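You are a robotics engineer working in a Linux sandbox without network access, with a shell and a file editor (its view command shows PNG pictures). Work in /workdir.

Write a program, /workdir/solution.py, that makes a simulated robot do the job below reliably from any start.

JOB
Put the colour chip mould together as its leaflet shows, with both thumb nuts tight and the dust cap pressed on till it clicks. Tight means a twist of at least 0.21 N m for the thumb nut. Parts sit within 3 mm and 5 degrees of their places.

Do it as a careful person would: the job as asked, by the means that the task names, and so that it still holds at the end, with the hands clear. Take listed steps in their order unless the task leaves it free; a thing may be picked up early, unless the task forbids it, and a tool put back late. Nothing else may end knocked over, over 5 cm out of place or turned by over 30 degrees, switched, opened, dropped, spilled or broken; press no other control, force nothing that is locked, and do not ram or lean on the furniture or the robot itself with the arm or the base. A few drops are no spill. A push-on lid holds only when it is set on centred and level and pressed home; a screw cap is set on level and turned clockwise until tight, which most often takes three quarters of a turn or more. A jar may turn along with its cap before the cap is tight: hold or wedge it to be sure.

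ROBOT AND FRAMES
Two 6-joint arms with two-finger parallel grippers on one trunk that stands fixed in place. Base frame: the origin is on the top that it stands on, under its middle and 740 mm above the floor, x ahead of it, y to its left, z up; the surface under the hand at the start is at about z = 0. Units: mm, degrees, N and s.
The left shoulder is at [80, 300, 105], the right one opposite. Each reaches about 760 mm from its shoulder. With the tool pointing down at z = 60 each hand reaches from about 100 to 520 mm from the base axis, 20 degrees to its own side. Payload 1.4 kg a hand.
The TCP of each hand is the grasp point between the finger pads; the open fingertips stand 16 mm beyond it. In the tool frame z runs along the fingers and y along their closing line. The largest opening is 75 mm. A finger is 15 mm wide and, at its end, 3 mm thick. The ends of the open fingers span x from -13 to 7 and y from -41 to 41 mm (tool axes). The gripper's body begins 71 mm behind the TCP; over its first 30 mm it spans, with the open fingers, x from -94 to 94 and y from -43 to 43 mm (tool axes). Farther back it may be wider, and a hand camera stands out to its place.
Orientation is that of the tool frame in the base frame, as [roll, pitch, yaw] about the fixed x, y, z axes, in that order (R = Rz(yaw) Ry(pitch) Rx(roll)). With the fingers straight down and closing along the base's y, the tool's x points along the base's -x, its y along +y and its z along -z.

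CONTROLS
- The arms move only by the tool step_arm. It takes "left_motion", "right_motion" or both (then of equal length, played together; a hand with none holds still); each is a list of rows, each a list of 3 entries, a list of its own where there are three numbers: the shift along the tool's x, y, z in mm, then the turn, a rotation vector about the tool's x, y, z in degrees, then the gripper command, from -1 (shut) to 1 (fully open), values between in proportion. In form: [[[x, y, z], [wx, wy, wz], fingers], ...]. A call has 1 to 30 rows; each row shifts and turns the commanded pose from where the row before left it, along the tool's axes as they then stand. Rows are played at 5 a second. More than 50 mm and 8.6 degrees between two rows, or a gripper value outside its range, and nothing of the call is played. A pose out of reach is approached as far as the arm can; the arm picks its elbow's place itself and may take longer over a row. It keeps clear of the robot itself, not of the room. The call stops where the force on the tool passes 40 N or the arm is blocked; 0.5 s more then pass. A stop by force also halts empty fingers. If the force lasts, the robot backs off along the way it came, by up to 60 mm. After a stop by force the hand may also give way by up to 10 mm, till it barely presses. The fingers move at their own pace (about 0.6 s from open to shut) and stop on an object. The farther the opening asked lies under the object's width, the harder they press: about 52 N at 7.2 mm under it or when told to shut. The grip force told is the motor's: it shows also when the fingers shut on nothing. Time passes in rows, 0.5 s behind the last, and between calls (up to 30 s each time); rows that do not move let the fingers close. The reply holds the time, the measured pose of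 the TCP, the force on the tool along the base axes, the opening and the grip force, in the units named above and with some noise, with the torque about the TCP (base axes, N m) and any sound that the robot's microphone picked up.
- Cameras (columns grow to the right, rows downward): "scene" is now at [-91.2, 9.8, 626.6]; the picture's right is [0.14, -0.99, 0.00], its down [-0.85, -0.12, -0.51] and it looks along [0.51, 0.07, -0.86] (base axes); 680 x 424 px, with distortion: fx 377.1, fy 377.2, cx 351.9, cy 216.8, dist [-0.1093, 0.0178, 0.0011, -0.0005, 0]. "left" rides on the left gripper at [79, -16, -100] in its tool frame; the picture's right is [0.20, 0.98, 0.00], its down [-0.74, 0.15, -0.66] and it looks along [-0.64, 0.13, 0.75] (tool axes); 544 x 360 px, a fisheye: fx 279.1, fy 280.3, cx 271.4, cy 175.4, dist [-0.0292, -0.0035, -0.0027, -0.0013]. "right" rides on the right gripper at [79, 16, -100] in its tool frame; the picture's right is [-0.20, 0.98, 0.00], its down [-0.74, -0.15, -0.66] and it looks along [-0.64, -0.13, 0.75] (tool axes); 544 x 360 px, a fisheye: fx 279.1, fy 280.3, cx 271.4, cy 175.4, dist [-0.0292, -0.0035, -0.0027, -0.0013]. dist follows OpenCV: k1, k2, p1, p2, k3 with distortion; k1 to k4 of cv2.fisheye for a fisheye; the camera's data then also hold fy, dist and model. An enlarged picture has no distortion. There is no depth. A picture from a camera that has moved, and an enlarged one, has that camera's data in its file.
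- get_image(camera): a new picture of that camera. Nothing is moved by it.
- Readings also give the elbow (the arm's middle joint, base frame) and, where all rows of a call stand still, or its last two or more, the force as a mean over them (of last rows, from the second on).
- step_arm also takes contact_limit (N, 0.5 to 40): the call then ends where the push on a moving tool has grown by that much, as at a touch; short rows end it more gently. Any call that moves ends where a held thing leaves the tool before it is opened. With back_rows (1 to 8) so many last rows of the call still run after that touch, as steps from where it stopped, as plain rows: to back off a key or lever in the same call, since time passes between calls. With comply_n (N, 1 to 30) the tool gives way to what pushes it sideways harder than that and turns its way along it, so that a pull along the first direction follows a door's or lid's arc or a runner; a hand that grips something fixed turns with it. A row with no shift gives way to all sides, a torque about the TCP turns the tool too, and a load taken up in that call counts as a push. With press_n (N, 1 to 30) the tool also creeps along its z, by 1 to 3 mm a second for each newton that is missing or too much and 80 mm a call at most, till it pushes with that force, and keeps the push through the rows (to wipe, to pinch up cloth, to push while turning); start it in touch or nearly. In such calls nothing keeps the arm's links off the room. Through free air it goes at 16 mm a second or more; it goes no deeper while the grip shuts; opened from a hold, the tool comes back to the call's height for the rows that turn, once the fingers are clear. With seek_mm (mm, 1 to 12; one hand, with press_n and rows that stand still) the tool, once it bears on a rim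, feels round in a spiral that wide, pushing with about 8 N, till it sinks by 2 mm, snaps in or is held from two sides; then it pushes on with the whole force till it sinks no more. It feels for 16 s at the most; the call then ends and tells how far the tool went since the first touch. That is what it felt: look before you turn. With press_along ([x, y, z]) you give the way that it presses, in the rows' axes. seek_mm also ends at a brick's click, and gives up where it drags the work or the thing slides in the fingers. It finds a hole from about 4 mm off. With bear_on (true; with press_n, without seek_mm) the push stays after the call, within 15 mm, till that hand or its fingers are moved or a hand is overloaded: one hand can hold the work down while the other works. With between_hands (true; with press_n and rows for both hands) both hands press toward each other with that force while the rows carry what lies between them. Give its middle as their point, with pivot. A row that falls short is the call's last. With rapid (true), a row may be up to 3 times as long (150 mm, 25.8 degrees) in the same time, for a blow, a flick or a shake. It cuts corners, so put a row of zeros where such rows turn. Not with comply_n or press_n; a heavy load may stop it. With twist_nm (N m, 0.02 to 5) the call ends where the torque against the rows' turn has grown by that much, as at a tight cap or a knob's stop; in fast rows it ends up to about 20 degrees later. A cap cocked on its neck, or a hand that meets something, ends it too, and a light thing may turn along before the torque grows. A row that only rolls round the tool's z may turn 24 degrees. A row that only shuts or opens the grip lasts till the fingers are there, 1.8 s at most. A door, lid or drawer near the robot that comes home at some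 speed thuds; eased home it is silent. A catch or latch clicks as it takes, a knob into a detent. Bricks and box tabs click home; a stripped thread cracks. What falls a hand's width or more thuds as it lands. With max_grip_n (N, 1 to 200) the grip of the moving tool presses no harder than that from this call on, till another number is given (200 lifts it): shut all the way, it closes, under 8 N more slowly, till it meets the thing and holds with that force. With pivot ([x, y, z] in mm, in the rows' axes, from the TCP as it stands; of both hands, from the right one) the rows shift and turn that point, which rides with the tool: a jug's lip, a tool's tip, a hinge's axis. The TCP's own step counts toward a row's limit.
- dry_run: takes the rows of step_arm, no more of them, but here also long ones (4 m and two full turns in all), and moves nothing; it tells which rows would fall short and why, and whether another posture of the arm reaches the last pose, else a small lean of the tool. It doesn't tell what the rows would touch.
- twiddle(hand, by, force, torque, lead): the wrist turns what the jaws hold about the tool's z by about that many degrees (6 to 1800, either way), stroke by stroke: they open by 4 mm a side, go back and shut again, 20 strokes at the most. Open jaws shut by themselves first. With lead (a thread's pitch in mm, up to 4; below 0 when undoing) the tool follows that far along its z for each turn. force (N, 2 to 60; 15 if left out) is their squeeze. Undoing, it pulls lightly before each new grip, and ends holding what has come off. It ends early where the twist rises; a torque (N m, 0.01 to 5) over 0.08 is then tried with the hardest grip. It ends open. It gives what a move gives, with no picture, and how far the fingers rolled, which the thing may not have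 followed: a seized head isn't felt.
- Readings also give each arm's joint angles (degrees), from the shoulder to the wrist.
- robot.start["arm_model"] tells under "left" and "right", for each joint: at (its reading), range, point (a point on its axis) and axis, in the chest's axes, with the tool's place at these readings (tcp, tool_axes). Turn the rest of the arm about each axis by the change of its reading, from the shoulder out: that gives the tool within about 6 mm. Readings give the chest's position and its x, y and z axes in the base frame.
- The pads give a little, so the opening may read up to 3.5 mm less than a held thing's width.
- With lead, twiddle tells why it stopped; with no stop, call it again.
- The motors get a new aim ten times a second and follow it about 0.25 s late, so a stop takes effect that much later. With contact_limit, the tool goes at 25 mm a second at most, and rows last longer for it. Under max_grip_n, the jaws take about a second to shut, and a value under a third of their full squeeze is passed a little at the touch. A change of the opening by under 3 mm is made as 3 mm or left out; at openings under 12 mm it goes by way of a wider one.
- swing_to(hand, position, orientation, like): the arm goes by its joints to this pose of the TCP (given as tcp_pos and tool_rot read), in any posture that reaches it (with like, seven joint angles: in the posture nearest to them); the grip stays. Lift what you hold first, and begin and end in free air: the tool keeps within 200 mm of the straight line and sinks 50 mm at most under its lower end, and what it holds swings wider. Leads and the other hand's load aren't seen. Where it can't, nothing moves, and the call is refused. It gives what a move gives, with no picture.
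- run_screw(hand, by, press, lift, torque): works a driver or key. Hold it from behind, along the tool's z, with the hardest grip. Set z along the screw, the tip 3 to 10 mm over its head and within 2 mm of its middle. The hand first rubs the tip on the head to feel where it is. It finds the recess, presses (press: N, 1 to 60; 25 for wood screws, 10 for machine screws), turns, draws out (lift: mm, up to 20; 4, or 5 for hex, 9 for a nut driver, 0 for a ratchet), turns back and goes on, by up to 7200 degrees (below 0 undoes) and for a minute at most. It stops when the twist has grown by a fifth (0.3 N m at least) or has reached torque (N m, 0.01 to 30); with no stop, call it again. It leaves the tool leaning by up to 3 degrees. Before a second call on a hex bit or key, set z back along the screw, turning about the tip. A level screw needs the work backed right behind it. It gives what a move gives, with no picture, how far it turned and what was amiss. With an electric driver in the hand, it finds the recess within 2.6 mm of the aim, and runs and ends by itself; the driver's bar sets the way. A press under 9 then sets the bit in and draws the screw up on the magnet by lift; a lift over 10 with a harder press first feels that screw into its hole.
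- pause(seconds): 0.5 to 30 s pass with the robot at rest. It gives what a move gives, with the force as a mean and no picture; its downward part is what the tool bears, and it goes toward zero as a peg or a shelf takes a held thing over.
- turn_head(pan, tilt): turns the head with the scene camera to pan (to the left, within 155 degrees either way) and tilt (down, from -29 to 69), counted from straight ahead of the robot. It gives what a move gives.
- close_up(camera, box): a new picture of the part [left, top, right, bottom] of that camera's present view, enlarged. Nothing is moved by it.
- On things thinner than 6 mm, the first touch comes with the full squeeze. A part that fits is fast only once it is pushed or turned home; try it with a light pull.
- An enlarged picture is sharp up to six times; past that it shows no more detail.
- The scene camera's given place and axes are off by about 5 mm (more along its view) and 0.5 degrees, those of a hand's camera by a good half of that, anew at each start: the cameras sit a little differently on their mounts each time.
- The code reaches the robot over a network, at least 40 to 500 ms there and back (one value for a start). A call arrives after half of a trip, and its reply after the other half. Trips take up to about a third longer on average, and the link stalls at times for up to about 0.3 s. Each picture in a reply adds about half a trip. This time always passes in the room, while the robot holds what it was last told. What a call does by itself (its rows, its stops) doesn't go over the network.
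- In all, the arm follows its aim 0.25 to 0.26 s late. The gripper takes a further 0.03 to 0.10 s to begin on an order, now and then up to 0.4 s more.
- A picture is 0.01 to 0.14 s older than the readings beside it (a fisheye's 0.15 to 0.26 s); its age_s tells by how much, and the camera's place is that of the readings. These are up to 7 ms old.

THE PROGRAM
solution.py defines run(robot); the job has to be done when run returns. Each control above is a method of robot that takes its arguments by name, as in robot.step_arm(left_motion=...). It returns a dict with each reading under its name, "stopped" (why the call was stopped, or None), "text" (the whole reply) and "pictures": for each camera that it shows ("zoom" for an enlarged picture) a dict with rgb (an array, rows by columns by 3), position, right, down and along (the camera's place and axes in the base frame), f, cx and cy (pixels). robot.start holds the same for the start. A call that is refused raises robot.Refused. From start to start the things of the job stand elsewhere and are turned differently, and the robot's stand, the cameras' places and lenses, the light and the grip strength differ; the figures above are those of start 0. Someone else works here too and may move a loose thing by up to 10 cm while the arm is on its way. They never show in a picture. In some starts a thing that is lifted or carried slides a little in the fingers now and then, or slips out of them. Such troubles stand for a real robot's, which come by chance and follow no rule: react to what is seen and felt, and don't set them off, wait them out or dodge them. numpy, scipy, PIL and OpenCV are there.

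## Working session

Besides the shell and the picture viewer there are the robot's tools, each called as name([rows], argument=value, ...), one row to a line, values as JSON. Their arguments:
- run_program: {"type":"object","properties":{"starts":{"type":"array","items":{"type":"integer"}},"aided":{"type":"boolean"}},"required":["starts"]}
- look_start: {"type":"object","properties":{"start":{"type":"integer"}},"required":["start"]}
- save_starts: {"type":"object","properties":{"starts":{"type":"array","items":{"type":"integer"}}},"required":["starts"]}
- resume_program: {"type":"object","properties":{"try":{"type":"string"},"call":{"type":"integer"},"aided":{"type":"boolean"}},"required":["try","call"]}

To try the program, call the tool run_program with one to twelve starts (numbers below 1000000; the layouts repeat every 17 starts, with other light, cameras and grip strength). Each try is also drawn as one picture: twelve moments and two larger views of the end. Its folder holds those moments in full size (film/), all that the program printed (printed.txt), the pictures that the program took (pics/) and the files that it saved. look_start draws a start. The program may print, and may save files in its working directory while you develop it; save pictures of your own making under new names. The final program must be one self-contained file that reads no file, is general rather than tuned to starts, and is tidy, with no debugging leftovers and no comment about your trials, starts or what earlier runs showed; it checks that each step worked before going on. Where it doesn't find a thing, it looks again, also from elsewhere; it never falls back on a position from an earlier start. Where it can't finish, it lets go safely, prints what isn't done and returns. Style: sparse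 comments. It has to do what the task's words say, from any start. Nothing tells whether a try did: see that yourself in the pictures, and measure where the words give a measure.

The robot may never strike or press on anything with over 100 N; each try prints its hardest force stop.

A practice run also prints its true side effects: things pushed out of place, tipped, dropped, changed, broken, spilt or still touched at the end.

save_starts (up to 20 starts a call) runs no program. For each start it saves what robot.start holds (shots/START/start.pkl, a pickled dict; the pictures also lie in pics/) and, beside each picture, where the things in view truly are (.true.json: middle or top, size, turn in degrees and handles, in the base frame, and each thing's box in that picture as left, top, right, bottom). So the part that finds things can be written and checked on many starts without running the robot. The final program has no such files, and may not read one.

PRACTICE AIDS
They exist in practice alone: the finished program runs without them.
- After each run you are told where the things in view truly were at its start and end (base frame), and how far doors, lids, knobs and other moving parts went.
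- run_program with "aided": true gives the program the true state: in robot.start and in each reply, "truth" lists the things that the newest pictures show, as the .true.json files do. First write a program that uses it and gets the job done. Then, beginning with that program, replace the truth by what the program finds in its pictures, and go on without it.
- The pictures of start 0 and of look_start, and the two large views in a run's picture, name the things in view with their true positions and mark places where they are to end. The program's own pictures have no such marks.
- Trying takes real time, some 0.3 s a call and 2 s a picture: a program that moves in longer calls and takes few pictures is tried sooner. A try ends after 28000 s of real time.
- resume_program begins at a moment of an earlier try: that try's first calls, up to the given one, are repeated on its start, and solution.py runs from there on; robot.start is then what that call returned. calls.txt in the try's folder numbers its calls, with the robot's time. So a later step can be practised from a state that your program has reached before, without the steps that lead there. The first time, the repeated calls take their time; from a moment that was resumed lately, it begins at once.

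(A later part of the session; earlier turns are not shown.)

```bash
cd /workdir; cat src/a_geom.py src/b_parts.py
```

```text
"""Assembles the colour chip mould with two arms, guided by edge models of its parts.

Poses are 4 x 4 matrices in mm; angles are degrees. A twist is (shift, turn) in a pose's own axes.
"""
from collections import Counter
from functools import cached_property, lru_cache

import cv2
import numpy as np
from scipy.spatial import ConvexHull
from scipy.spatial.transform import Rotation

norm = np.linalg.norm
UP = np.array([0.0, 0.0, 1.0])


class Failed(Exception):
    """A step did not work."""


# ---------------------------------------------------------------- geometry

def turn(vector):
    return cv2.Rodrigues(np.radians(np.asarray(vector, float)))[0]


def turn_of(R):
    return Rotation.from_matrix(R).as_rotvec(degrees=True)


def pose(p=(0, 0, 0), R=np.eye(3)):
    T = np.eye(4)
    T[:3, :3], T[:3, 3] = R, p
    return T


def spin(x=0.0, y=0.0, z=0.0):
    return pose(R=turn([x, y, z]))


def shift(x=0.0, y=0.0, z=0.0):
    return pose((x, y, z))


def raised(T, by):
    return shift(z=by) @ T


def drawn_back(T, by):
    """A tool's pose, raised in the plane between its fingers."""
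    return pose(by * unit(UP - T[2, 1] * T[:3, 1])) @ T


def inv(T):
    return pose(-T[:3, :3].T @ T[:3, 3], T[:3, :3].T)


def apply(T, X):
    return np.asarray(X, float) @ T[:3, :3].T + T[:3, 3]


def moved(T, twist):
    return T @ pose(twist[:3], turn(twist[3:]))


def twist_to(A, B):
    D = inv(A) @ B
    return np.r_[D[:3, 3], turn_of(D[:3, :3])]


def unit(v):
    return v / (norm(v, axis=-1, keepdims=True) + 1e-12)


def angle(a, b):
    return np.degrees(np.arctan2(norm(np.cross(a, b)), np.dot(a, b)))


def swing(a, b):
    """The shortest turn that takes direction a to direction b."""
    return turn(unit(np.cross(a, b)) * angle(a, b))


def corners(low, high):
    return np.array([[x, y, z] for x in (low[0], high[0]) for y in (low[1], high[1])
                     for z in (low[2], high[2])], float)


def ring(x, y, z, r, n):
    a = np.arange(n) * 2 * np.pi / n
    return np.column_stack([x + r * np.cos(a), y + r * np.sin(a), np.full(n, float(z))])


def block(low, high):
    return Solid(corners(low, high))


class Solid:
    """A convex body."""

    def __init__(self, points):
        hull = ConvexHull(points)
        self.points = hull.points[hull.vertices]
        self.planes = np.unique(hull.equations.round(4), axis=0)
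        self.middle = (self.points.min(0) + self.points.max(0)) / 2
        self.radius = norm(self.points - self.middle, axis=1).max()
        pairs = {(min(a, b), max(a, b)) for face in hull.simplices for a, b in zip(face, np.roll(face, 1))}
        skin = np.vstack([np.linspace(hull.points[a], hull.points[b], 12) for a, b in pairs])
        cells = np.round(skin / max(3.0, self.radius / 8))
        self.skin = np.vstack([self.points, skin[np.unique(cells, axis=0, return_index=True)[1]]])

    def distance(self, X):
        return (X @ self.planes[:, :3].T + self.planes[:, 3]).max(1)

    def hides(self, eye, X, grow):
        """Which of the points X lie behind this body, seen from eye."""
        gap = self.planes[:, :3] @ eye + self.planes[:, 3] - grow
        rate = (X - eye) @ self.planes[:, :3].T + 1e-9
        at = -gap / rate
        enter = np.where(rate < 0, at, 0).max(1)
        return (enter > 0) & (enter < np.where(rate < 0, 1, at).min(1, initial=1))


class Shape:
    """The edges that a thing shows and the convex bodies that it is made of."""

    def __init__(self, step=1.0, solids=()):
        self.step = step
        self.edges = np.zeros((0, 7))
        self.walls = []
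        self.solids = list(solids)

    def path(self, points, weight=1.0):
        points = np.asarray(points, float)
            n = max(1, round(norm(b - a) / self.step))
            X = a + np.outer((np.arange(n) + 0.5) / n, b - a)
            self.edges = np.r_[self.edges, np.c_[X, np.tile(np.r_[unit(b - a), weight], (n, 1))]]
        return self

    def frame(self, x, y, z, weight=1.0, at=(0, 0)):
        return self.path(np.add([(x, y, z), (-x, y, z), (-x, -y, z), (x, -y, z), (x, y, z)], (*at, 0)), weight)

    def circle(self, r, z, x=0.0, y=0.0, weight=1.0):
        n = max(20, round(2 * np.pi * r / self.step))
        X = ring(x, y, z, r, n)
        self.edges = np.r_[self.edges, np.c_[X, np.cross(UP, X - (x, y, z)) / r, np.full(n, weight)]]
        return self

    def box(self, x, y, low, high, foot=1.0, at=(0, 0)):
        points = corners((-x, -y, low), (x, y, high)) + (*at, 0)
        self.solids.append(Solid(points))
        for post in points.reshape(4, 2, 3):
            self.path(post, foot)
        return self.frame(x, y, high, 1.0, at).frame(x, y, low, foot, at)

    def lathe(self, profile, x=0.0, y=0.0):
        """A convex turned body; profile lists (radius, height, weight of that rim)."""
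        self.solids.append(Solid(np.vstack([ring(x, y, z, r, 24) for r, z, _ in profile])))
        for r, z, weight in profile:
            if weight:
                self.circle(r, z, x, y, weight)
        for (r, z, _), (r2, z2, _) in zip(profile, profile[1:]):
            if r == r2:
                self.walls.append((x, y, r, z, z2))
        return self

    def join(self, other, T):
        rows = other.edges.copy()
        rows[:, :3], rows[:, 3:6] = apply(T, rows[:, :3]), rows[:, 3:6] @ T[:3, :3].T
        rows[:, 6] *= other.step / self.step
        self.edges = np.r_[self.edges, rows]
        self.solids += [Solid(apply(T, solid.points)) for solid in other.solids]
        return self

    def outline(self, eye):
        """Rows of point, direction and weight for the edges that are seen from eye."""
        rows = [self.edges]
        for x, y, r, low, high in self.walls:
            far = np.hypot(eye[0] - x, eye[1] - y)
            if far > r:
                n = max(2, round((high - low) / self.step))
                z = low + (np.arange(n) + 0.5) * (high - low) / n
                for side in (-1, 1):
                    a = np.arctan2(eye[1] - y, eye[0] - x) + side * np.arccos(r / far)
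                    row = np.tile([x + r * np.cos(a), y + r * np.sin(a), 0, 0, 0, 1, 1], (n, 1))
                    row[:, 2] = z
                    rows.append(row)
        rows = np.vstack(rows)
        for solid in self.solids:
            rows = rows[~solid.hides(eye, rows[:, :3], -0.1)]
        return rows

    @property
    def points(self):
        return np.vstack([solid.points for solid in self.solids])


def gap(a, A, b, B, limit):
    """The distance between shapes a and b at poses A and B, or the limit if it is more."""
    there, back = inv(B) @ A, inv(A) @ B
    middles, radii = apply(there, [s.middle for s in a.solids]), np.array([s.radius for s in a.solids])
    for other in b.solids:
        for i in np.flatnonzero(other.distance(middles) - radii < limit):
            solid = a.solids[i]
            limit = min(limit, other.distance(apply(there, solid.skin)).min(),
                        solid.distance(apply(back, other.skin)).min())
    return limit


# ---------------------------------------------------------------- the kit

BOARD_TOP = 8.0
PAD = np.array([-1.0, 0.0, 16.0])   # middle of the fingertips' end, in the tool's frame


class Kind:
    """A kind of thing, with the turns that leave it alike, the ways it may lie and the ways to grip it.

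    A grip pinches the part at a height on its axis, with the fingertips a bite beyond that point.
    """

    def __init__(self, name, colour, shape, twins=(), turned=False, heights=(0,), bites=(0,), axes=(1,), count=1):
        self.name, self.colour, self.shape, self.turned, self.count = name, colour, shape, turned, count
        self.squeeze = 12 if colour == 'red' else 200
        self.half = shape.points.max(0)
        self.radius = norm(shape.points, axis=1).max()
        twins = [np.eye(4), *twins]
        self.alike = np.array([T @ spin(z=a) for T in twins for a in range(0, 360 if turned else 1, 15)])
        self.faces = [np.eye(4), spin(y=90), spin(y=180)]
        if turned:
            self.faces = self.faces[:4 - len(twins)]
            tilts = [(0, 1), (25, 8), (55, 14), (90, 20), (125, 14), (155, 8), (180, 1)][:10 - 3 * len(twins)]
            ways = [(1, 1, lean, height, bite) for lean in np.arange(-135, 136, 7.5)
                    for height in heights for bite in bites] + [(2, 1, 0, 0, bite) for bite in bites]
            attitudes = [spin(z=360 * i / n) @ spin(y=tilt) for tilt, n in tilts for i in range(n)]
        else:
            self.faces += [spin(x=90), spin(y=-90), spin(x=-90)][:5 - 2 * len(twins)]
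            self.faces = self.faces if len(axes) > 1 else self.faces[:1]
            ways = [(axis, side, lean, 0, bite) for axis in axes for side in (1, -1)
                    for lean in (range(-180, 180, 15) if len(axes) > 1 else range(-28, 29, 4)) for bite in bites]
            attitudes = [spin(z=a) @ face for face in self.faces
                         for a in np.arange(0, 360 if len(axes) > 1 else 180, 400 / self.radius)]
        self.stances = [raised(T, -self.bottom(T)) for T in attitudes]
        self.grips = np.array([self.grip(*way) for way in ways])
        self.widths = np.array([2 * self.half[way[0]] for way in ways])
        self.flaws = np.array([0.35 * (max(bites) - bite) + 0.15 * abs(height - heights[0]) + 2 * (axis == 2)
                               for axis, _, _, height, bite in ways])

    @staticmethod
    def grip(axis, side, lean, height, bite):
        closing = side * np.eye(3)[axis]
        along = -UP if axis < 2 else np.eye(3)[0]
        R = np.column_stack([np.cross(closing, along), closing, along])
        return pose(height * UP, R) @ spin(y=lean) @ pose(bite * UP - PAD)

    def turn_between(self, A, B):
        """The angle between two poses of such a part, apart from turns that leave it alike."""
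        D = inv(A) @ B @ self.alike
        cosine = D[:, 2, 2] if self.turned else (np.trace(D, axis1=1, axis2=2) - 2) / 2
        return np.degrees(np.arccos(min(1, cosine.max())))

    def bottom(self, T):
        return apply(T, self.shape.points)[:, 2].min()


def board_shape():
    shape = Shape(4.0).box(150, 320, 0, BOARD_TOP, 0).box(15, 95, BOARD_TOP, 20, 0.5, (85, 200))
    shape.box(20, 20, BOARD_TOP, 22, 0.5, (87, -155))
    shape.solids += [block((42, y - 4, BOARD_TOP), (108, y + 4, 16)) for y in (18, -58)]
    return shape


def leaflet_shape():
    lean = spin(y=30)
    shape = Shape(4.0, [Solid(apply(lean, corners((0, -210, -2), (4, 210, 305))))])
    for y in (-210, -203, -101, 0, 101, 203, 210):
        shape.path(apply(lean, [(0, y, 8), (0, y, 180)]), 0.5)
    for z in (0, 7, 96):
        shape.path(apply(lean, [(0, -203, z), (0, 203, z)]))
    return shape


def stand_shape():
    """The table, the head's pole and the feet of the arms."""
    shape = Shape(4.0, [block((-300, -1000, -50), (1000, 1000, 0))])
    shape.lathe([(42, 60, 0), (42, 300, 0)]).lathe([(48, 0, 0), (42, 60, 0)])
    for y in (-300, 300):
        shape.lathe([(42, 0, 0), (42, 55, 0), (60, 80, 0), (60, 140, 0)], 60, y)
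        shape.solids.append(block((24, y - 100, 0), (96, y + 100, 3)))
    return shape


def bolster_shape():
    shape = Shape(2.0).box(95, 38, -22, 0, 0.3).frame(47.1, 21.8, 0)
    for k in (-1, 1):
        shape.circle(6.6, 0, 58 * k, -16 * k).lathe([(4, 0, 0), (4, 45.3, 0.3), (3, 46.3, 1)], 80 * k)
    return shape


def plate_shape():
    shape = Shape(2.0).box(95, 26, -7, 7, 0.3).circle(7.5, 7)
    for k in (-1, 1):
        shape.circle(6.6, 7, 58 * k, -16 * k).circle(5, 7, 80 * k).circle(6, 7, 37.3 * k, 11 * k)
    return shape


def runner_shape():
    shape = Shape(1.0, [block((-10, -21, -13), (10, 21, 10)), block((-10, 3.2, 10), (10, 21, 13)),
                        block((-10, -21, 10), (10, -3.2, 13))]).frame(10, 21, -13)
    for k in (-1, 1):
        shape.path([(-10, 3.2 * k, 13), (-10, 21 * k, 13), (10, 21 * k, 13), (10, 3.2 * k, 13)])
        shape.path([(-10, 3.2 * k, 13), (10, 3.2 * k, 13)], 1.5)
        shape.path([(10 * k, -3.2, 13), (10 * k, -3.2, 10), (10 * k, 3.2, 10), (10 * k, 3.2, 13)], 2)
        for side in (-1, 1):
            shape.path([(10 * k, 21 * side, -13), (10 * k, 21 * side, 13)])
    return shape


def insert_shape():
    shape = Shape(1.0).box(18, 21, -13, 13).frame(13.9, 18.2, 13, 0.1, (2.1, 0)).circle(5.25, 11.5, 9.3, 11, 2.5)
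    shape.path([(-18, -2, 13), (-18, -2, 12), (-18, 2, 12), (-18, 2, 13)], 3)
    shape.solids = [block((-18, -21, -13), (18, 21, 11.5)), block((-18, 18.2, 11.5), (18, 21, 13)),
                    block((-18, -21, 11.5), (18, -18.2, 13))]
    return shape


def pin_shape(r, h, bevel):
    return Shape(0.5).lathe([(r - bevel, -h, 1), (r, bevel - h, 1), (r, h - bevel, 1), (r - bevel, h, 1)])


STAND = Kind('stand', None, stand_shape())
BOARD = Kind('kit board', 'blue', board_shape())
LEAFLET = Kind('leaflet', None, leaflet_shape())
FINGERS, CLOTH = (Kind(name, None, Shape(1.0, [block((0, 0, 0), (1, 1, 1))])) for name in ('fingers', 'cloth'))
BOLSTER = Kind('bolster', 'steel', bolster_shape(), [spin(z=180)])
RUNNER = Kind('runner block', 'black', runner_shape(), [spin(z=180)], bites=(-2.5, 2, 6), axes=(0, 1, 2))
INSERT = Kind('cavity insert', 'brass', insert_shape(), bites=(-2.5, 2, 6), axes=(0, 1, 2), count=2)
CORE_PIN = Kind('core pin', 'black', pin_shape(4.9, 14.5, 1.4), [spin(x=180)], True, (2, 6, 9.5), (3, 4.5, 7), count=2)
GUIDE_PIN = Kind('guide pin', 'steel', pin_shape(5.9, 21, 1.7), [spin(x=180)], True, (5, 11, 16), (3.5, 5, 8), count=2)
PLATE = Kind('top plate', 'steel', plate_shape(), [spin(z=180)], bites=(5, 10))
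NUT = Kind('thumb nut', 'black', Shape(0.7).lathe([(9.1, -9, 1), (9.1, -2.9, 0)])
           .lathe([(13.6, -2.9, 1), (13.6, 8, 0), (12.9, 9, 1)]).circle(4.2, 9).circle(4.2, -9),
           turned=True, heights=(3,), bites=(4, 7, 9.5), count=2)
BUSH = Kind('sprue bush', 'steel', Shape(0.7).lathe([(5.4, -17, 0.5), (6.8, -15.6, 0.5), (6.8, -3.2, 0)])
            .lathe([(12, -3.2, 1), (12, 15.5, 1), (10.5, 17, 1)]),
            turned=True, heights=(7,), bites=(4, 7.5))
RING = Kind('locating ring', 'orange', Shape(1.0).lathe([(22, -5.5, 1), (22, 4.7, 1), (21.2, 5.5, 1)])
            .circle(13.4, 5.5).circle(13, -5.5), [spin(x=180)], True, bites=(2, 3.8))
CAP = Kind('dust cap', 'red', Shape(1.0).lathe([(15, -8, 1), (15, 6.5, 1), (13.5, 8, 1)]).circle(12, -8),
           turned=True, bites=(3, 6))
PARTS = (PLATE, INSERT, RING, CAP, RUNNER, NUT, BUSH, GUIDE_PIN, CORE_PIN)


@lru_cache(None)
def hand_shape(opening, side):
    """The hand in the tool's frame: two fingers, the body, the wrist and the camera."""
    z = np.array([16, 14.5, 7, 0, -6, -12, -30, -50, -70])
    front = np.array([5.2, 6.6, 7.2, 7.2, 7.3, 7.3, 9.2, 9.9, 11])
    back = np.array([-5, -6.9, -13.7, -19.4, -23, -27.9, -42.5, -53.4, -80])
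    outer = opening / 2 + np.array([0, 2, 3, 4.2, 5.2, 6.1, 12.2, 20.1, 21])
    inner = opening / 2 + 0.04 * np.maximum(0, -6 - z)
    shape = Shape(1.0)
    for k in (-1, 1):
        shape.path(np.c_[front, k * outer, z][:-1])
        if opening > 30:
            shape.path(np.r_[[(front[0], k * inner[0], z[0])], np.c_[back, k * inner, z][:-1]])
        for part in (slice(0, 6), slice(5, 9)):
            shape.solids.append(Solid(np.vstack([np.c_[x, k * y, z][part] for x in (front, back)
                                                 for y in (inner, outer)])))
    shape.solids += [block((-97, -46, -110), (18, 46, -66)), block((-85, -40, -205), (-3, 40, -110)),
                     block((0, -16 * side - 20, -135), (100, -16 * side + 20, -80))]
    return shape
```

```bash
cd /workdir; cat src/e_arm.py src/f_plan.py
```

```text
# ---------------------------------------------------------------- the arms

class Chain:
    """Kinematics of one arm, from the robot's own model of it."""

    def __init__(self, model, chest):
        real = norm(model['axis'], axis=1) > 0.5
        self.at, self.range, self.point, self.axis = (np.array(model[key], float)[real]
                                                      for key in ('at', 'range', 'point', 'axis'))
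        self.point, self.axis = self.point + chest, unit(self.axis)
        self.home = pose(np.add(model['tcp'], chest),
                         Rotation.from_matrix(np.transpose(model['tool_axes'])).as_matrix())
        wrist = self.point[5] + self.axis[5] * ((self.point[4] - self.point[5]) @ self.axis[5])
        self.wrist = apply(inv(self.home), wrist)
        self.links = norm(np.diff([*self.point[1:4], wrist], axis=0), axis=1)
        self.offset = norm((self.point[1] - self.point[0])[:2])
        at = self.angles(self.home)
        self.sign = np.sign(np.diag([self.angles(self.tool(self.at + d)) - at for d in np.eye(6)]))
        self.zero = self.at - self.sign * at
        self.range[2, 0] = self.zero[2] + 22

    def frames(self, q):
        """The tool's pose, a point on each joint and each joint's axis."""
        T, points, axes = np.eye(4), [], []
        for point, axis, by in zip(self.point, self.axis, q - self.at):
            points.append(apply(T, point))
            axes.append(T[:3, :3] @ axis)
            R = turn(axis * by)
            T = T @ pose(point - R @ point, R)
        return T @ self.home, np.array(points), np.array(axes)

    def tool(self, q):
        return self.frames(q)[0]

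    def angles(self, T):
        upper, fore, hand = self.links
        x, z = T[..., :3, 0], T[..., :3, 2]
        W = T[..., :3, 3] + T[..., :3, :3] @ self.wrist - (*self.point[0, :2], self.point[1, 2])
        out = unit(W * (1, 1, 0))
        pitch = np.arctan2((z * out).sum(-1), z[..., 2]) % (2 * np.pi)
        r = (W * out).sum(-1) - self.offset - hand * np.sin(pitch)
        h = W[..., 2] - hand * np.cos(pitch)
        c = (r * r + h * h - upper ** 2 - fore ** 2) / (2 * upper * fore)
        elbow = np.where(c < 1, np.arccos(np.clip(c, -1, 1)), 1 - c)
        shoulder = np.arctan2(r, h) - np.arctan2(fore * np.sin(elbow), upper + fore * np.cos(elbow))
        ahead = out * np.cos(pitch)[..., None] - UP * np.sin(pitch)[..., None]
        return np.degrees(np.stack([
            np.arctan2(W[..., 1], W[..., 0]), shoulder, elbow, pitch - shoulder - elbow,
            np.arcsin(np.clip((z * np.cross(UP, out)).sum(-1), -1, 1)),
            np.arctan2((np.cross(ahead, x) * z).sum(-1), (ahead * x).sum(-1))], -1))

    def joints(self, T):
        return self.zero + self.sign * self.angles(T)

    def slack(self, q):
        return np.minimum(q - self.range[:, 0], self.range[:, 1] - q).min(-1)

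    def burden(self, q):
        """Rough torque of the arm's own weight on each joint, N m."""
        T, points, axes = self.frames(q)
        middles = np.array([points[1:3].mean(0), points[2:4].mean(0), points[4], apply(T, (-35, 0, -110))])
        weights = np.array([13, 10, 7, 9]) * (np.arange(6)[:, None] <= (1, 2, 4, 5))
        levers = (weights[:, :, None] * (middles - points[:, None])).sum(1) / 1000
        return (np.cross(levers, -UP) * axes).sum(1)


class Arm:
    """An arm with its camera. T is where the tool truly is; read and aim are in the motors' terms."""
    PLAY = 0.15

    def __init__(self, robot, name, belief):
        self.robot, self.name, self.belief = robot, name, belief
        self.side = 1 if name == 'left' else -1
        self.chain = Chain(robot.start['arm_model'][name], robot.start['chest position'])
        self.offsets = belief.add(np.zeros(6), 1.5)
        self.play = belief.add(np.zeros(6), self.PLAY)
        self.give = belief.add([0, 0.03, 0, 0.7, 0.6, 0.6], [0, 0.08, 0.12, 0.4, 0.4, 0.8])
        self.base = belief.add(np.zeros(6), [9, 3, 3, 0.5, 0.7, 0.1])
        self.slots = [*self.offsets, *self.play, *self.give, *self.base]
        self.mount = belief.add(np.zeros(6), [3, 3, 3, 0.35, 0.35, 0.35])
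        self.lens_slots = [*self.slots, *self.mount]
        self.q = self.load = self.origin = None
        self.snapped = False
        self.note(robot.start)
        self.aim, self.lag, self.fingers = self.read, np.zeros(3), 1.0
        self.lens = robot.start['pictures'][name]
        self.seat = inv(self.read) @ camera_pose(self.lens)

    def note(self, reply):
        position, rot, self.opening = (reply[f'{self.name}_{key}'] for key in ('tcp_pos', 'tool_rot', 'opening'))
        self.reply = reply
        self.snapped |= any(word in str(reply.get('heard')) for word in ('snap', 'click'))
        self.stand(pose(position, Rotation.from_euler('xyz', rot, degrees=True).as_matrix()))

    def stand(self, read):
        before = self.q
        self.read, self.q = read, self.chain.joints(read)
        self.torques = self.chain.burden(self.q)
        self.rest = inv(self.chain.tool(self.q)) @ self.read
        if before is not None:
            keep = np.exp(-np.abs(self.q - before) / 8)
            self.belief.fade(self.play, keep, np.diag(self.PLAY ** 2 * (1 - keep ** 2)))

    def footing(self, x):
        foot = pose(self.chain.point[0])
        return moved(foot, x[self.base]) @ inv(foot)

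    def bend(self, x, torques):
        return x[self.offsets] + x[self.play] + x[self.give] * torques

    def pose(self, x):
        return self.footing(x) @ self.chain.tool(self.q + self.bend(x, self.torques)) @ self.rest

    @property
    def T(self):
        return self.pose(self.belief.x)

    @property
    def shape(self):
        return hand_shape(round(self.opening), self.side)

    def bodies(self):
        """Corners of convex bodies that hold the links and the hand."""
        joints, ball = self.chain.frames(self.q)[1], corners([-42] * 3, [42] * 3)
        return ([np.r_[a + ball, b + ball] for a, b in zip(joints[1:4], joints[2:5])]
                + [apply(self.T, solid.points) for solid in self.shape.solids])

    def eye(self, x, lens=None):
        return moved(self.pose(x) @ self.seat, x[self.mount])

    def joints(self, T):
        """About the joint readings at which the tool truly stands at T; takes arrays of poses too."""
        x = self.belief.x
        return self.chain.joints(inv(self.footing(x)) @ T) - x[self.offsets]

    def tool(self, q):
        x = self.belief.x
        return self.footing(x) @ self.chain.tool(q + x[self.offsets])

    def reading(self, T):
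        """What the motors read when the tool truly stands at T."""
        x = self.belief.x
        bare = inv(self.footing(x)) @ T
        q = self.chain.joints(bare)
        rest = inv(self.chain.tool(q)) @ bare
        return self.chain.tool(q - self.bend(x, self.chain.burden(q - x[self.offsets]))) @ rest

    def play_rows(self, rows, **options):
        self.note(self.robot.step_arm(**{self.name + '_motion': rows}, **options))

    def follow(self, aims, step=25.0, still=1, **options):
        """Plays rows through these aims; raises Failed if the arm is stopped."""
        rows, marks, at = [], [], self.aim
        for aim in aims:
            way, start = twist_to(at, aim), at
            n = int(max(norm(way[:3]) / step, norm(way[3:]) / 8)) + 1
            for i in range(1, n + 1):
                to = moved(start, way * i / n)
                rows.append([*twist_to(at, to).reshape(2, 3).tolist(), self.fingers])
                marks.append(at := to)
        rows += [[[0, 0, 0], [0, 0, 0], self.fingers]] * still
        marks += [at] * still
        for i in range(0, len(rows), 30):
            self.play_rows(rows[i:i + 30], **options)
            if self.reply['stopped']:
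                self.aim = self.read
                raise Failed(f'the {self.name} arm was stopped: {self.reply["stopped"]}')
            self.aim = marks[i:i + 30][-1]

    def trace(self, poses, step=25.0, still=1, **options):
        self.follow([pose(self.lag) @ self.reading(T) for T in poses], step, still, **options)

    def go(self, T, within=1.0, tries=4, step=15.0):
        """Goes straight to T through free air and makes up for sag and friction."""
        for _ in range(tries):
            self.trace([T], step)
            miss = self.reading(T)[:3, 3] - self.read[:3, 3]
            if norm(miss * (1, 1, 0.4)) < within:
                break
            self.lag = self.lag + 0.7 * miss

    def grip(self, opening, squeeze=None):
        self.fingers = float(np.clip(opening / 37.5 - 1, -1, 1))
        self.play_rows([[[0, 0, 0], [0, 0, 0], self.fingers]] * 2, **({'max_grip_n': squeeze} if squeeze else {}))

    def look(self, points):
        """An enlarged picture that holds these points, as far as the camera sees them."""
        size = np.array(self.lens['rgb'].shape[1::-1])
        uv = np.clip(to_pixels(self.lens, apply(inv(self.eye(self.belief.x)), points)), 0, size)
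        half = np.clip(np.ptp(uv, axis=0).max() / 2 + 12, 46, 165)
        middle = np.clip((uv.min(0) + uv.max(0)) / 2, half, size - half)
        reply = self.robot.close_up(camera=self.name, box=[int(v) for v in (*(middle - half), *(middle + half))])
        self.stand(camera_pose(reply['pictures']['zoom']) @ inv(self.seat))
        return View(reply['pictures']['zoom'], self)


# ---------------------------------------------------------------- planning

class Move:
    """One pick and place: the tool stands at part.T @ take, then at goal @ leave."""

    def __init__(self, arm, take, width, opening, goal, leave, seat, cost):
        self.arm, self.take, self.width, self.opening = arm, take, width, opening
        self.goal, self.leave, self.seat, self.cost = goal, leave, seat, cost


class Planner:
    """Finds the cheapest chain of grips that brings a part to a seat, by way of free spots if need be."""
    HOVER = 45.0
    REGRIP = 14.0

    def __init__(self, arms, room):
        self.arms, self.room = arms, room

    def clearance(self, shape, T, limit, apart=()):
        for thing in self.room():
            if thing not in apart:
                limit = gap(shape, T, thing.shape, thing.T, limit)
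        return limit

    def rough_costs(self, arm, tools, floor):
        """What reach, lean and nearness to the floor cost at these tool poses."""
        q = arm.joints(tools)
        slack = np.minimum(arm.chain.slack(q), arm.chain.slack(arm.joints(raised(tools, self.HOVER))) + 2)
        over = (tools[:, 2, :3] @ hand_shape(10, arm.side).points.T).min(1) + tools[:, 2, 3] - floor
        wrist = (tools[:, :3, 3] + tools[:, :3, :3] @ arm.chain.wrist)[:, :2]
        foot = arm.chain.point[0, :2]
        along = np.clip(((wrist - foot) @ -foot) / ((wrist - foot) ** 2).sum(1), 0, 1)
        clear = ((norm(foot + along[:, None] * (wrist - foot), axis=1) > 85) & (norm(wrist - foot, axis=1) > 130)
                 & (norm(wrist - foot * (1, -1), axis=1) > 170) & (slack > 3) & (over > 0.6))
        lean = np.degrees(np.arccos(np.clip(-tools[:, 2, 2], -1, 1)))
        cost = (lean / 25) ** 2 + 25 / np.maximum(slack, 3) + 2.5 / np.maximum(over, 0.6)
        return np.where(clear, cost + 6 * np.abs(tools[:, 2, 1]) + 0.004 * np.abs(q[:, 5]), np.inf)

    def room_cost(self, arm, tool, width, part):
        """What the things around cost at this tool pose, and the opening that fits between them."""
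        best = np.inf, 0
        for spare, extra in ((12, 0), (7, 1.5), (4.5, 4)):
            opening = min(75, round(width + spare))
            hand = hand_shape(opening, arm.side)
            if extra < best[0] and self.clearance(hand, tool, 1, [part]) > 0.4:
                near = 6 - self.clearance(hand, raised(tool, 5), 6, [part])
                best = min(best, (extra + near ** 2 / 3, opening))
        return best

    def plan(self, part, seats, rests):
        """The first move toward a seat; seats and rests are poses."""
        kind = part.kind
        states = np.array([part.T, *seats, *rests])
        is_seat = (np.arange(len(states)) > 0) & (np.arange(len(states)) <= len(seats))
        poses = states[:, None] @ kind.alike
        up = np.where(is_seat[:, None, None], kind.alike[:, 2, :3], poses[..., 2, :3])
        down, level = -up @ kind.grips[:, :3, 2].T, np.abs(up @ kind.grips[:, :3, 1].T)
        least = np.cos(np.radians(np.where(is_seat, 16, 62)))[:, None, None]
        s, a, g = np.nonzero((down > least) & (level < (0.14 if kind.turned else 0.6)))
        tools = poses[s, a] @ kind.grips[g]
        floors = np.array([kind.bottom(T) - 7 * (kind is PLATE) for T in states])
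        count = len(kind.grips)
        cost = np.full((*poses.shape[:2], 2 * count), np.inf)
        for i, arm in enumerate(self.arms):
            change = np.minimum(0.02 * np.abs(arm.joints(tools) - arm.q).max(1), 2) * (s == 0)
            cost[s, a, i * count + g] = (self.rough_costs(arm, tools, floors[s]) + kind.flaws[g] / 2 + change
                                         + 25 * (1 - down[s, a, g]) * is_seat[s])
        table, openings = cost.min(1), {}
        for _ in range(2500):
            route, total = self.cheapest(table, is_seat)
            steps = [(s, cost[s, :, w].argmin(), w) for s, w in route]
            fresh = [step for step in steps if step not in openings]
            if not fresh:
                break
            for s, a, w in fresh:
                extra, openings[s, a, w] = self.room_cost(self.arms[w // count], poses[s, a] @ kind.grips[w % count],
                                                          kind.widths[w % count], part)
                cost[s, a, w] += extra
                table[s, w] = cost[s, :, w].min()
        if fresh or not steps:
            raise Failed(f'no grip brings the {kind.name} to its place')
        (_, a, w), (s, b, _) = steps[:2]
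        grip = kind.grips[w % count]
        return Move(self.arms[w // count], kind.alike[a] @ grip, kind.widths[w % count],
                    [openings[step] for step in steps[:2]], states[s], kind.alike[b] @ grip,
                    s - 1 if is_seat[s] else None, total)

    def cheapest(self, table, is_seat):
        """The cheapest route from state 0 as (state, way of gripping) pairs, and its cost."""
        to_go, rounds = np.where(is_seat, 0, np.inf), []
        for _ in range(4):
            ends = table + to_go[:, None]
            ends[0] = np.inf
            end = ends.argmin(0)
            costs = table + ends.min(0) + self.REGRIP
            way = costs.argmin(1)
            to_go = np.where(is_seat, 0, costs.min(1))
            rounds.append((way, end))
        route, state = [], 0
        while np.isfinite(to_go[0]) and not is_seat[state]:
            way, end = rounds.pop()
            route += [(state, way[state]), (end[way[state]], way[state])]
            state = route[-1][0]
        return route, to_go[0]

    def path(self, arm, goal, least_lift=0):
        """Legs of tool poses to the goal, with the arm tipped back at the shoulder as far as is needed."""
        load = arm.load

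        def room(T):
            free = self.clearance(arm.shape, T, 18, [load])
            return self.clearance(load.shape, T @ load.local, free, [load]) if load else free

        start, end = arm.joints(arm.T), arm.joints(goal)
        need = min(room(arm.T), room(goal)) - 1
        for lift in (0, 4, 8, 12, 17, 23, 30):
            back = lift * np.eye(6)[1]
            stops = [start, start - back, end - back, end] if lift else [start, end]
            legs = [self.leg(arm, a, b) for a, b in zip(stops, stops[1:])]
            if lift >= least_lift and all(room(T) >= need for leg in legs for T in leg):
                break
        return legs

    @staticmethod
    def leg(arm, a, b):
        far = norm(np.diff([arm.tool(q)[:3, 3] for q in np.linspace(a, b, 5)], axis=0), axis=1).sum()
        n = int(max(far / 18, np.abs(b - a).max() / 4.5)) + 2
        return [arm.tool(a + (b - a) * (1 - np.cos(np.pi * i / n)) / 2) for i in range(1, n + 1)]
```

```bash
cd /workdir; cat src/c_vision.py src/d_belief.py
```

```text
# ---------------------------------------------------------------- seeing

def camera_pose(data):
    axes = np.column_stack([data['right'], data['down'], data['along']])
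    return pose(data['position'], Rotation.from_matrix(axes).as_matrix())


def to_pixels(lens, X):
    """Pixels of points that are given in the camera's frame."""
    x = X[:, :2] / np.maximum(X[:, 2:], 1.0)
    k = lens.get('dist')
    if k is not None:
        r = norm(x, axis=1, keepdims=True) + 1e-9
        if lens.get('model') == 'fisheye':
            t = np.arctan(r)
            x = x / r * t * (1 + k[0] * t ** 2 + k[1] * t ** 4 + k[2] * t ** 6 + k[3] * t ** 8)
        else:
            r = np.minimum(r, 1.6)
            x = x * (1 + k[0] * r ** 2 + k[1] * r ** 4)
    return x * (lens['f'], lens.get('fy', lens['f'])) + (lens['cx'], lens['cy'])


def slopes(picture):
    """Products of a picture's slopes along x and y, summed over its colours."""
    gx, gy = (cv2.Sobel(picture, cv2.CV_32F, *d) / 8 for d in ((1, 0), (0, 1)))
    return [(a * b).sum(2) for a, b in ((gx, gx), (gx, gy), (gy, gy))]


class View:
    """A picture, its camera, and the bodies that may hide things in it."""

    def __init__(self, data, camera):
        self.lens, self.camera = data, camera
        self.block([])
        self.eye = camera.eye(camera.belief.x, data)
        self.rgb = np.asarray(data['rgb'], np.float32)
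        self.size = np.array(self.rgb.shape[1::-1])
        self.tone = cv2.GaussianBlur(np.sqrt(self.rgb + 12) * 20, (0, 0), 0.8)
        self.grain = max(0.5, float(np.median(norm(np.diff(self.tone, axis=1), axis=2))))
        self.maps = {}

    def pixels(self, X):
        return to_pixels(self.lens, apply(inv(self.eye), np.atleast_2d(X)))

    def ray(self, uv):
        """The direction to a pixel of an enlarged picture."""
        return unit(self.eye[:3, :3] @ np.r_[(uv - (self.lens['cx'], self.lens['cy'])) / self.lens['f'], 1])

    def at_height(self, point, z):
        """The point at height z that is seen behind or before this one."""
        eye = self.eye[:3, 3]
        return eye + (point - eye) * (z - eye[2]) / (point[..., 2:] - eye[2])

    @cached_property
    def tints(self):
        hue, depth, light = cv2.split(cv2.cvtColor(cv2.blur(self.rgb, (3, 3)) / 255, cv2.COLOR_RGB2HSV))
        tints = {'brass': (np.abs(hue - 50) < 18) & (depth > 0.35), 'orange': (np.abs(hue - 23) < 13) & (depth > 0.5),
                 'red': (np.abs(hue - 180) > 166) & (depth > 0.45), 'black': light < 0.33}
        tints['steel'] = ~np.any([tints['brass'], tints['orange'], tints['red'], light < 0.15], 0)
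        tints['blue'] = (np.abs(hue - 215) < 25) & (depth > 0.3) & (light > 0.25)
        return tints

    def cover(self, bodies, margin=0):
        """A mask of where these convex bodies, given by their corners, lie in the picture."""
        mask = np.zeros(self.rgb.shape[:2], np.uint8)
        for points in bodies:
            points = points[apply(inv(self.eye), points)[:, 2] > 20]
            if len(points):
                hull = cv2.convexHull(np.clip(self.pixels(points), -2e4, 2e4).astype(np.int32))
                cv2.fillConvexPoly(mask, hull, 1)
                cv2.polylines(mask, [hull], True, 1, 1 + int(2 * margin))
        return mask > 0

    def patches(self, colour, z):
        """The convex outlines at height z of the large patches of a colour on the table, the largest first."""
        x, y = np.meshgrid(np.arange(-50, 560, 2.0), np.arange(-760, 760, 2.0))
        uv = self.pixels(np.c_[x.ravel(), y.ravel(), np.full(x.size, z)]).reshape(*x.shape, 2)
        plan = cv2.remap(self.tints[colour].astype(np.uint8), uv.astype(np.float32), None, cv2.INTER_NEAREST)
        plan = cv2.morphologyEx(plan, cv2.MORPH_OPEN, np.ones((3, 3)))
        rims = [rim for rim in cv2.findContours(plan, cv2.RETR_EXTERNAL, cv2.CHAIN_APPROX_SIMPLE)[0]
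                if cv2.contourArea(rim) > 1200]
        return [(2 * cv2.convexHull(rim)[:, 0] + (x[0, 0], y[0, 0])).astype(np.float32)
                for rim in sorted(rims, key=cv2.contourArea, reverse=True)]

    def knots(self, mask, size):
        """Pixels round which sharp edges of several directions crowd within the mask, the clearest first."""
        xx, xy, yy = slopes(self.tone - cv2.GaussianBlur(self.tone, (0, 0), 2.5))
        weight = mask * (xx + yy) / (xx + yy + (2 + 2 * self.grain) ** 2) * (xx + yy > (1 + self.grain) ** 2)
        bent = weight * np.array([xx + yy, xx - yy, 2 * xy]) / (xx + yy + 1e-6)
        step = max(1, int(size / 5))
        total, a, b = (cv2.GaussianBlur(cv2.blur(layer, (step, step))[::step, ::step], (0, 0), size / step,
                                        borderType=cv2.BORDER_CONSTANT) for layer in bent.astype(np.float32))
        crowd = (total - np.hypot(a, b)) * size
        peaks = np.argwhere((crowd >= cv2.dilate(crowd, np.ones((5, 5)))) & (crowd > 0.15))
        return step * peaks[np.argsort(-crowd[tuple(peaks.T)])][:, ::-1]

    def inside(self, uv, border=3):
        return ((uv > border) & (uv < self.size - 1 - border)).all(-1)

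    def scale(self, point):
        """Pixels to a mm at that point."""
        return self.lens['f'] / max(apply(inv(self.eye), point)[2], 1.0)

    def block(self, things):
        placed = [(solid, T) for shape, T in ((thing.shape, thing.T) for thing in things) for solid in shape.solids]
        self.blockers = [(solid, inv(T)) for solid, T in placed]
        self.balls = np.reshape([(*apply(T, solid.middle), solid.radius) for solid, T in placed], (-1, 4))

    def outline(self, shape, T, blocked=True):
        eye = self.eye[:3, 3]
        rows = shape.outline(apply(inv(T), eye))
        X = apply(T, rows[:, :3])
        seen = self.inside(self.pixels(X))
        if blocked and seen.any():
            middle = X[seen].mean(0)
            ray, to = unit(middle - eye), self.balls[:, :3] - eye
            aside = norm(to - np.outer(to @ ray, ray), axis=1) - self.balls[:, 3]
            for i in np.flatnonzero(aside < norm(X[seen] - middle, axis=1).max() + 1):
                solid, back = self.blockers[i]
                seen &= ~solid.hides(apply(back, eye), apply(back, X), 0.4)
        return rows[seen]

    def trace(self, rows, T):
        """Pixels, normals and weights of outline rows; edges seen end-on count less."""
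        uv = self.pixels(apply(T, rows[:, :3]))
        along = self.pixels(apply(T, rows[:, :3] + 0.1 * rows[:, 3:6])) - uv
        weight = rows[:, 6] * np.minimum(1, norm(along, axis=1) / (0.1 * self.scale(T[:3, 3])))
        return uv, unit(along)[:, ::-1] * (1, -1), weight

    def crossings(self, uv, normal, reach):
        """Offsets along each normal and how clear an edge peaks there (0 to 1)."""
        d = np.arange(-reach - 2, reach + 2.01, 0.5)
        profile = 0
        for t in (-2, -1, 0, 1, 2):
            at = (uv + t * normal[:, ::-1] * (1, -1))[:, None] + d[:, None] * normal[:, None]
            profile = profile + cv2.remap(self.tone, at.astype(np.float32), None, cv2.INTER_LINEAR,
                                          borderMode=cv2.BORDER_REPLICATE)
        slope = norm(profile[:, 3:] - profile[:, :-3], axis=2) / 7.5
        a, b, c = slope[:, :-2], slope[:, 1:-1], slope[:, 2:]
        offset = d[1:-4] + 0.75 + 0.25 * np.clip((c - a) / (2 * b - a - c + 1e-6), -1, 1)
        return offset, np.where((b >= a) & (b > c), b * b / (b * b + (1.2 + self.grain) ** 2), 0)

    def edge_maps(self, shrink, pad):
        """How clear an edge lies near each pixel, for twelve normals, in a picture shrunk and padded."""
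        if (shrink, pad) not in self.maps:
            xx, xy, yy = slopes(cv2.resize(self.tone, None, fx=1 / shrink, fy=1 / shrink, interpolation=cv2.INTER_AREA))
            maps = []
            for a in np.arange(12) * np.pi / 12:
                across = np.maximum((xx - yy) * np.cos(2 * a) + 2 * xy * np.sin(2 * a) - 0.6 * (xx + yy), 0)
                clear = (across / (across + 0.4 * (2.5 + self.grain) ** 2)).astype(np.float32)
                maps.append(cv2.GaussianBlur(clear, (0, 0), 0.7) - 0.5 * cv2.blur(clear, (9, 9)))
            self.maps[shrink, pad] = np.pad(maps, ((0, 0), (pad, pad + 1), (pad, pad + 1)))
        return self.maps[shrink, pad]


def spread(T, shifts, turns):
    """Covariance of a twist of T from standard deviations along and about the outer axes."""
    R = np.kron(np.eye(2), T[:3, :3])
    return R.T @ np.diag(np.r_[np.broadcast_to(shifts, 3), np.broadcast_to(turns, 3)] ** 2.0) @ R


class Fit:
    """A pose, how much of its outline is borne out (0 to 1), and what the pictures alone say of it."""

    def __init__(self, T, score=0.0, seen=0.0, info=np.zeros((6, 6)), pull=np.zeros(6)):
        self.T, self.score, self.seen, self.info, self.pull = T, score, seen, info, pull
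        self.evidence = seen * (score - 0.5)


def refine(shape, T, views, prior, cov, off=1.0):
    """Moves the pose T, whose edges may be off by some mm, till they lie on those of the views."""
    stiffness = np.linalg.inv(cov)
    scale = views[0].scale(T[:3, 3])
    fine = max(0.8, 0.17 * scale)
    for width in (*np.geomspace(max(off * scale, 2 * fine), fine, 7), fine):
        info, pull, found, total = np.zeros((6, 6)), np.zeros(6), 0.0, 0.0
        for view in views:
            rows = view.outline(shape, T)
            if len(rows) < 6:
                continue
            uv, normal, weight = view.trace(rows, T)
            offset, clear = view.crossings(uv, normal, np.ceil(2.5 * width))
            likely = clear * np.exp(-0.5 * (offset / width) ** 2)
            best = np.arange(len(uv)), likely.argmax(1)
            J = np.column_stack([((view.pixels(apply(moved(T, d), rows[:, :3])) - uv) * normal).sum(1)
                                 for d in 0.01 * np.eye(6)]) / 0.01
            w = weight * likely[best] * min(1, 40 / weight.sum()) / (0.5 * width) ** 2
            info += J.T @ (J * w[:, None])
            pull += J.T @ (w * offset[best])
            found += weight @ likely[best]
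            total += weight.sum()
        if not total:
            return Fit(T)
        step = np.linalg.solve(info + stiffness, pull + stiffness @ twist_to(T, prior))
        T = moved(T, step)
    return Fit(T, found / total, total * shape.step, info, pull - info @ step)


def shaken(fit, fitted, merit, enough):
    """Starts a middling fit anew from near by, since it may have caught the wrong one of two close rims."""
    for nudge in np.random.default_rng(0).normal(0, np.repeat([0.7, 4], 3), (20, 6)):
        if 0.38 < fit.score < enough:
            fit = max(fit, fitted(moved(fit.T, nudge), 0.5), key=merit)
    return fit


def slide(shape, T, view, reach, grid, blocked=True):
    """The two best (score, pose) pairs when the shape is slid up to reach mm across the view."""
    rows = view.outline(shape, T, blocked)
    if len(rows) < 6:
        return []
    length = rows[:, 6].sum() * shape.step
    rows = rows[::1 + len(rows) // 120]
    scale = view.scale(T[:3, 3])
    shrink = int(np.clip(round(scale * grid), 1, 10))
    uv, normal, weight = view.trace(rows, T)
    n = 4 * int(np.ceil(reach * scale / shrink / 4))
    maps = view.edge_maps(shrink, n)
    bins = np.round(np.arctan2(normal[:, 1], normal[:, 0]) * 12 / np.pi).astype(int) % 12
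    weight = weight / (np.bincount(bins, weight)[bins] + 1e-6) ** 0.25
    score = np.zeros((2 * n + 1, 2 * n + 1), np.float32)
    for (u, v), b, w in zip(np.round((uv + 0.5) / shrink - 0.5).astype(int), bins, weight / weight.sum()):
        score += w * maps[b, v:v + 2 * n + 1, u:u + 2 * n + 1]
    peaks = np.argwhere(score >= cv2.dilate(score, np.ones((5, 5))))
    peaks = peaks[np.argsort(-score[tuple(peaks.T)])[:2]]
    return [(score[v, u] * length ** 0.5, pose(view.eye[:3, :3] @ np.array([u - n, v - n, 0]) * shrink / scale) @ T)
            for v, u in peaks]


def grid_for(kind):
    return float(np.clip(kind.radius / 14, 0.8, 2.0))


def sweep(kind, shape, guesses, view, reach):
    """Likely poses of a part that lies about as in one of the guesses, up to reach mm from it."""
    hits = [(score, pose(view.at_height(T[:3, 3], guess[2, 3]), T[:3, :3])) for guess in guesses
            for score, T in slide(shape, guess, view, reach, grid_for(kind), False)]
    hits.sort(key=lambda hit: -hit[0])
    return [T for _, T in hits if T[2, 2] > 0.99][:1] + [T for _, T in hits[:7]]


def polish(kind, shape, hits, view, favourite=None, fully=True):
    """The best fit that the hits lead to; in doubt an upright one, or one that lies like the favourite."""
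    def fitted(T, off):
        cov = spread(T, 4, 10)
        cov[5, 5] *= 0.01 if kind.turned else 1
        return refine(shape, T, [view], T, cov, off)

    def merit(fit):
        alike = favourite is not None and kind.turn_between(fit.T, favourite) < 25
        return fit.evidence + 0.1 * kind.radius * ((fit.T[2, 2] > 0.8) + 2 * alike)

    best = max((fitted(T, 1.2 * grid_for(kind)) for T in hits), key=merit, default=Fit(np.eye(4)))
    if fully and len(kind.faces) > 1:
        best = shaken(best, fitted, merit, 0.78)
        best = max([best, *(fitted(best.T @ spin(*flip), 0.5) for flip in 180 * np.eye(3))], key=merit)
    return best


# ---------------------------------------------------------------- what is known

class Belief:
    """One Kalman filter over the errors of arms and cameras and the poses of things."""

    def __init__(self):
        self.x, self.P = np.zeros(0), np.zeros((0, 0))
        self.things = []

    def add(self, mean, deviation):
        slots = len(self.x) + np.arange(len(mean))
        self.x, self.P = np.r_[self.x, mean], np.pad(self.P, (0, len(mean)))
        self.P[slots, slots] = np.square(deviation)
        return slots

    def fade(self, slots, keep, fresh):
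        """Keeps that share of what is known of the slots and adds a fresh covariance."""
        self.x[slots] *= keep
        self.P[slots] *= np.reshape(keep, (-1, 1))
        self.P[:, slots] *= keep
        self.P[np.ix_(slots, slots)] += fresh

    def expect(self, thing, view):
        """Where the thing should appear, the Jacobian of that pose and its covariance."""
        def seen(x):
            T = inv(view.camera.eye(x, view.lens)) @ thing.pose(x)
            return pose(T[:3, 3] * (1 + x[thing.shrink]), T[:3, :3])

        T, H = seen(self.x), np.zeros((6, len(self.x)))
        for i in {*thing.slots, *thing.shrink, *view.camera.lens_slots}:
            x = self.x.copy()
            x[i] += 0.01
            H[:, i] = twist_to(T, seen(x)) / 0.01
        return view.eye @ T, H, H @ self.P @ H.T + 1e-4 * np.eye(6)

    def match(self, thing, view):
        """The best fit of a thing near where it is expected."""
        T, _, S = self.expect(thing, view)
        kind, shape = thing.kind, thing.shape
        draws = np.random.default_rng(0).multivariate_normal(np.zeros(6), S, 40)
        across = np.std(draws[:, :3] @ T[:3, :3].T @ view.eye[:3, :2], 0).max()
        wobble = np.radians(draws[:, 3:].std(0).max()) * norm(shape.edges[:, :3], axis=1).max()
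        guesses = [T] + [moved(T, d) for d in draws[:int(3 * wobble ** 2)]]
        hits = [hit for G in guesses for hit in slide(shape, G, view, 3 * across + 1, grid_for(kind))]
        hits = sorted(hits, key=lambda hit: -hit[0])[:4]

        def fitted(guess, off):
            fit = refine(shape, guess, [view], T, S, off)
            off = twist_to(T, fit.T)
            fit.surprise = off @ np.linalg.solve(S, off)
            return fit

        def merit(fit):
            return fit.score - 0.003 * fit.surprise

        fit = max((fitted(G, np.clip(wobble, 0.7, 2.5)) for G in (T, *(hit[1] for hit in hits))), key=merit)
        return shaken(fit, fitted, merit, 0.7) if len(kind.faces) > 1 else fit

    def learn(self, thing, view, fit):
        T, H, S = self.expect(thing, view)
        floor = spread(inv(view.eye) @ T, (0.12, 0.12, 0.004 * norm(T[:3, 3] - view.eye[:3, 3])), 0.15)
        gain = self.P @ H.T @ np.linalg.inv(np.eye(6) + fit.info @ (S + floor))
        self.x += gain @ (fit.info @ twist_to(T, fit.T) + fit.pull)
        self.P -= gain @ fit.info @ H @ self.P
        self.P = (self.P + self.P.T) / 2
        for other in self.things:
            other.local = moved(other.local, self.x[other.own])
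            self.x[other.own] = 0
        view.eye = view.camera.eye(self.x, view.lens)


class Thing:
    """Something with an uncertain pose, either in the room or riding on a hand or another thing."""

    def __init__(self, belief, kind, T, cov):
        self.belief, self.kind, self.shape = belief, kind, kind.shape
        self.own = belief.add(np.zeros(6), 0)
        self.shrink = belief.add([0], 0.25 / kind.radius * (kind in PARTS))  # it may look smaller than its model
        self.put(T, cov)
        belief.things.append(self)

    def put(self, T, cov, parent=None):
        self.parent = parent
        self.local = inv(parent.T) @ T if parent else T
        self.belief.fade(self.own, 0, cov)

    def loosen(self, shifts, turns):
        self.belief.fade(self.own, 1, spread(self.T, shifts, turns))

    def pose(self, x):
        T = moved(self.local, x[self.own])
        return self.parent.pose(x) @ T if self.parent else T

    @property
    def T(self):
        return self.pose(self.belief.x)

    @property
    def slots(self):
        return [*self.own, *(self.parent.slots if self.parent else ())]


class Head:
    """The scene camera."""

    def __init__(self, robot, belief):
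        self.robot, self.belief = robot, belief
        self.lens_slots = belief.add(np.zeros(6), [4, 4, 8, 0.45, 0.45, 0.45])
        self.lens = robot.start['pictures']['scene']

    def eye(self, x, lens):
        return moved(camera_pose(lens), x[self.lens_slots])

    def face(self, point):
        self.robot.turn_head(pan=float(np.degrees(np.arctan2(point[1], point[0] + 65))), tilt=60)
        self.lens = self.robot.get_image(camera='scene')['pictures']['scene']
        return View(self.lens, self)

    def look(self, points):
        size = np.array(self.lens['rgb'].shape[1::-1])
        uv = np.clip(View(self.lens, self).pixels(points), 0, size)
        half = np.maximum(np.ptp(uv, axis=0), size / 6) / 2
        middle = np.clip((uv.min(0) + uv.max(0)) / 2, half, size - half)
        reply = self.robot.close_up(camera='scene', box=[int(v) for v in (*(middle - half), *(middle + half))])
        return View(reply['pictures']['zoom'], self)
```

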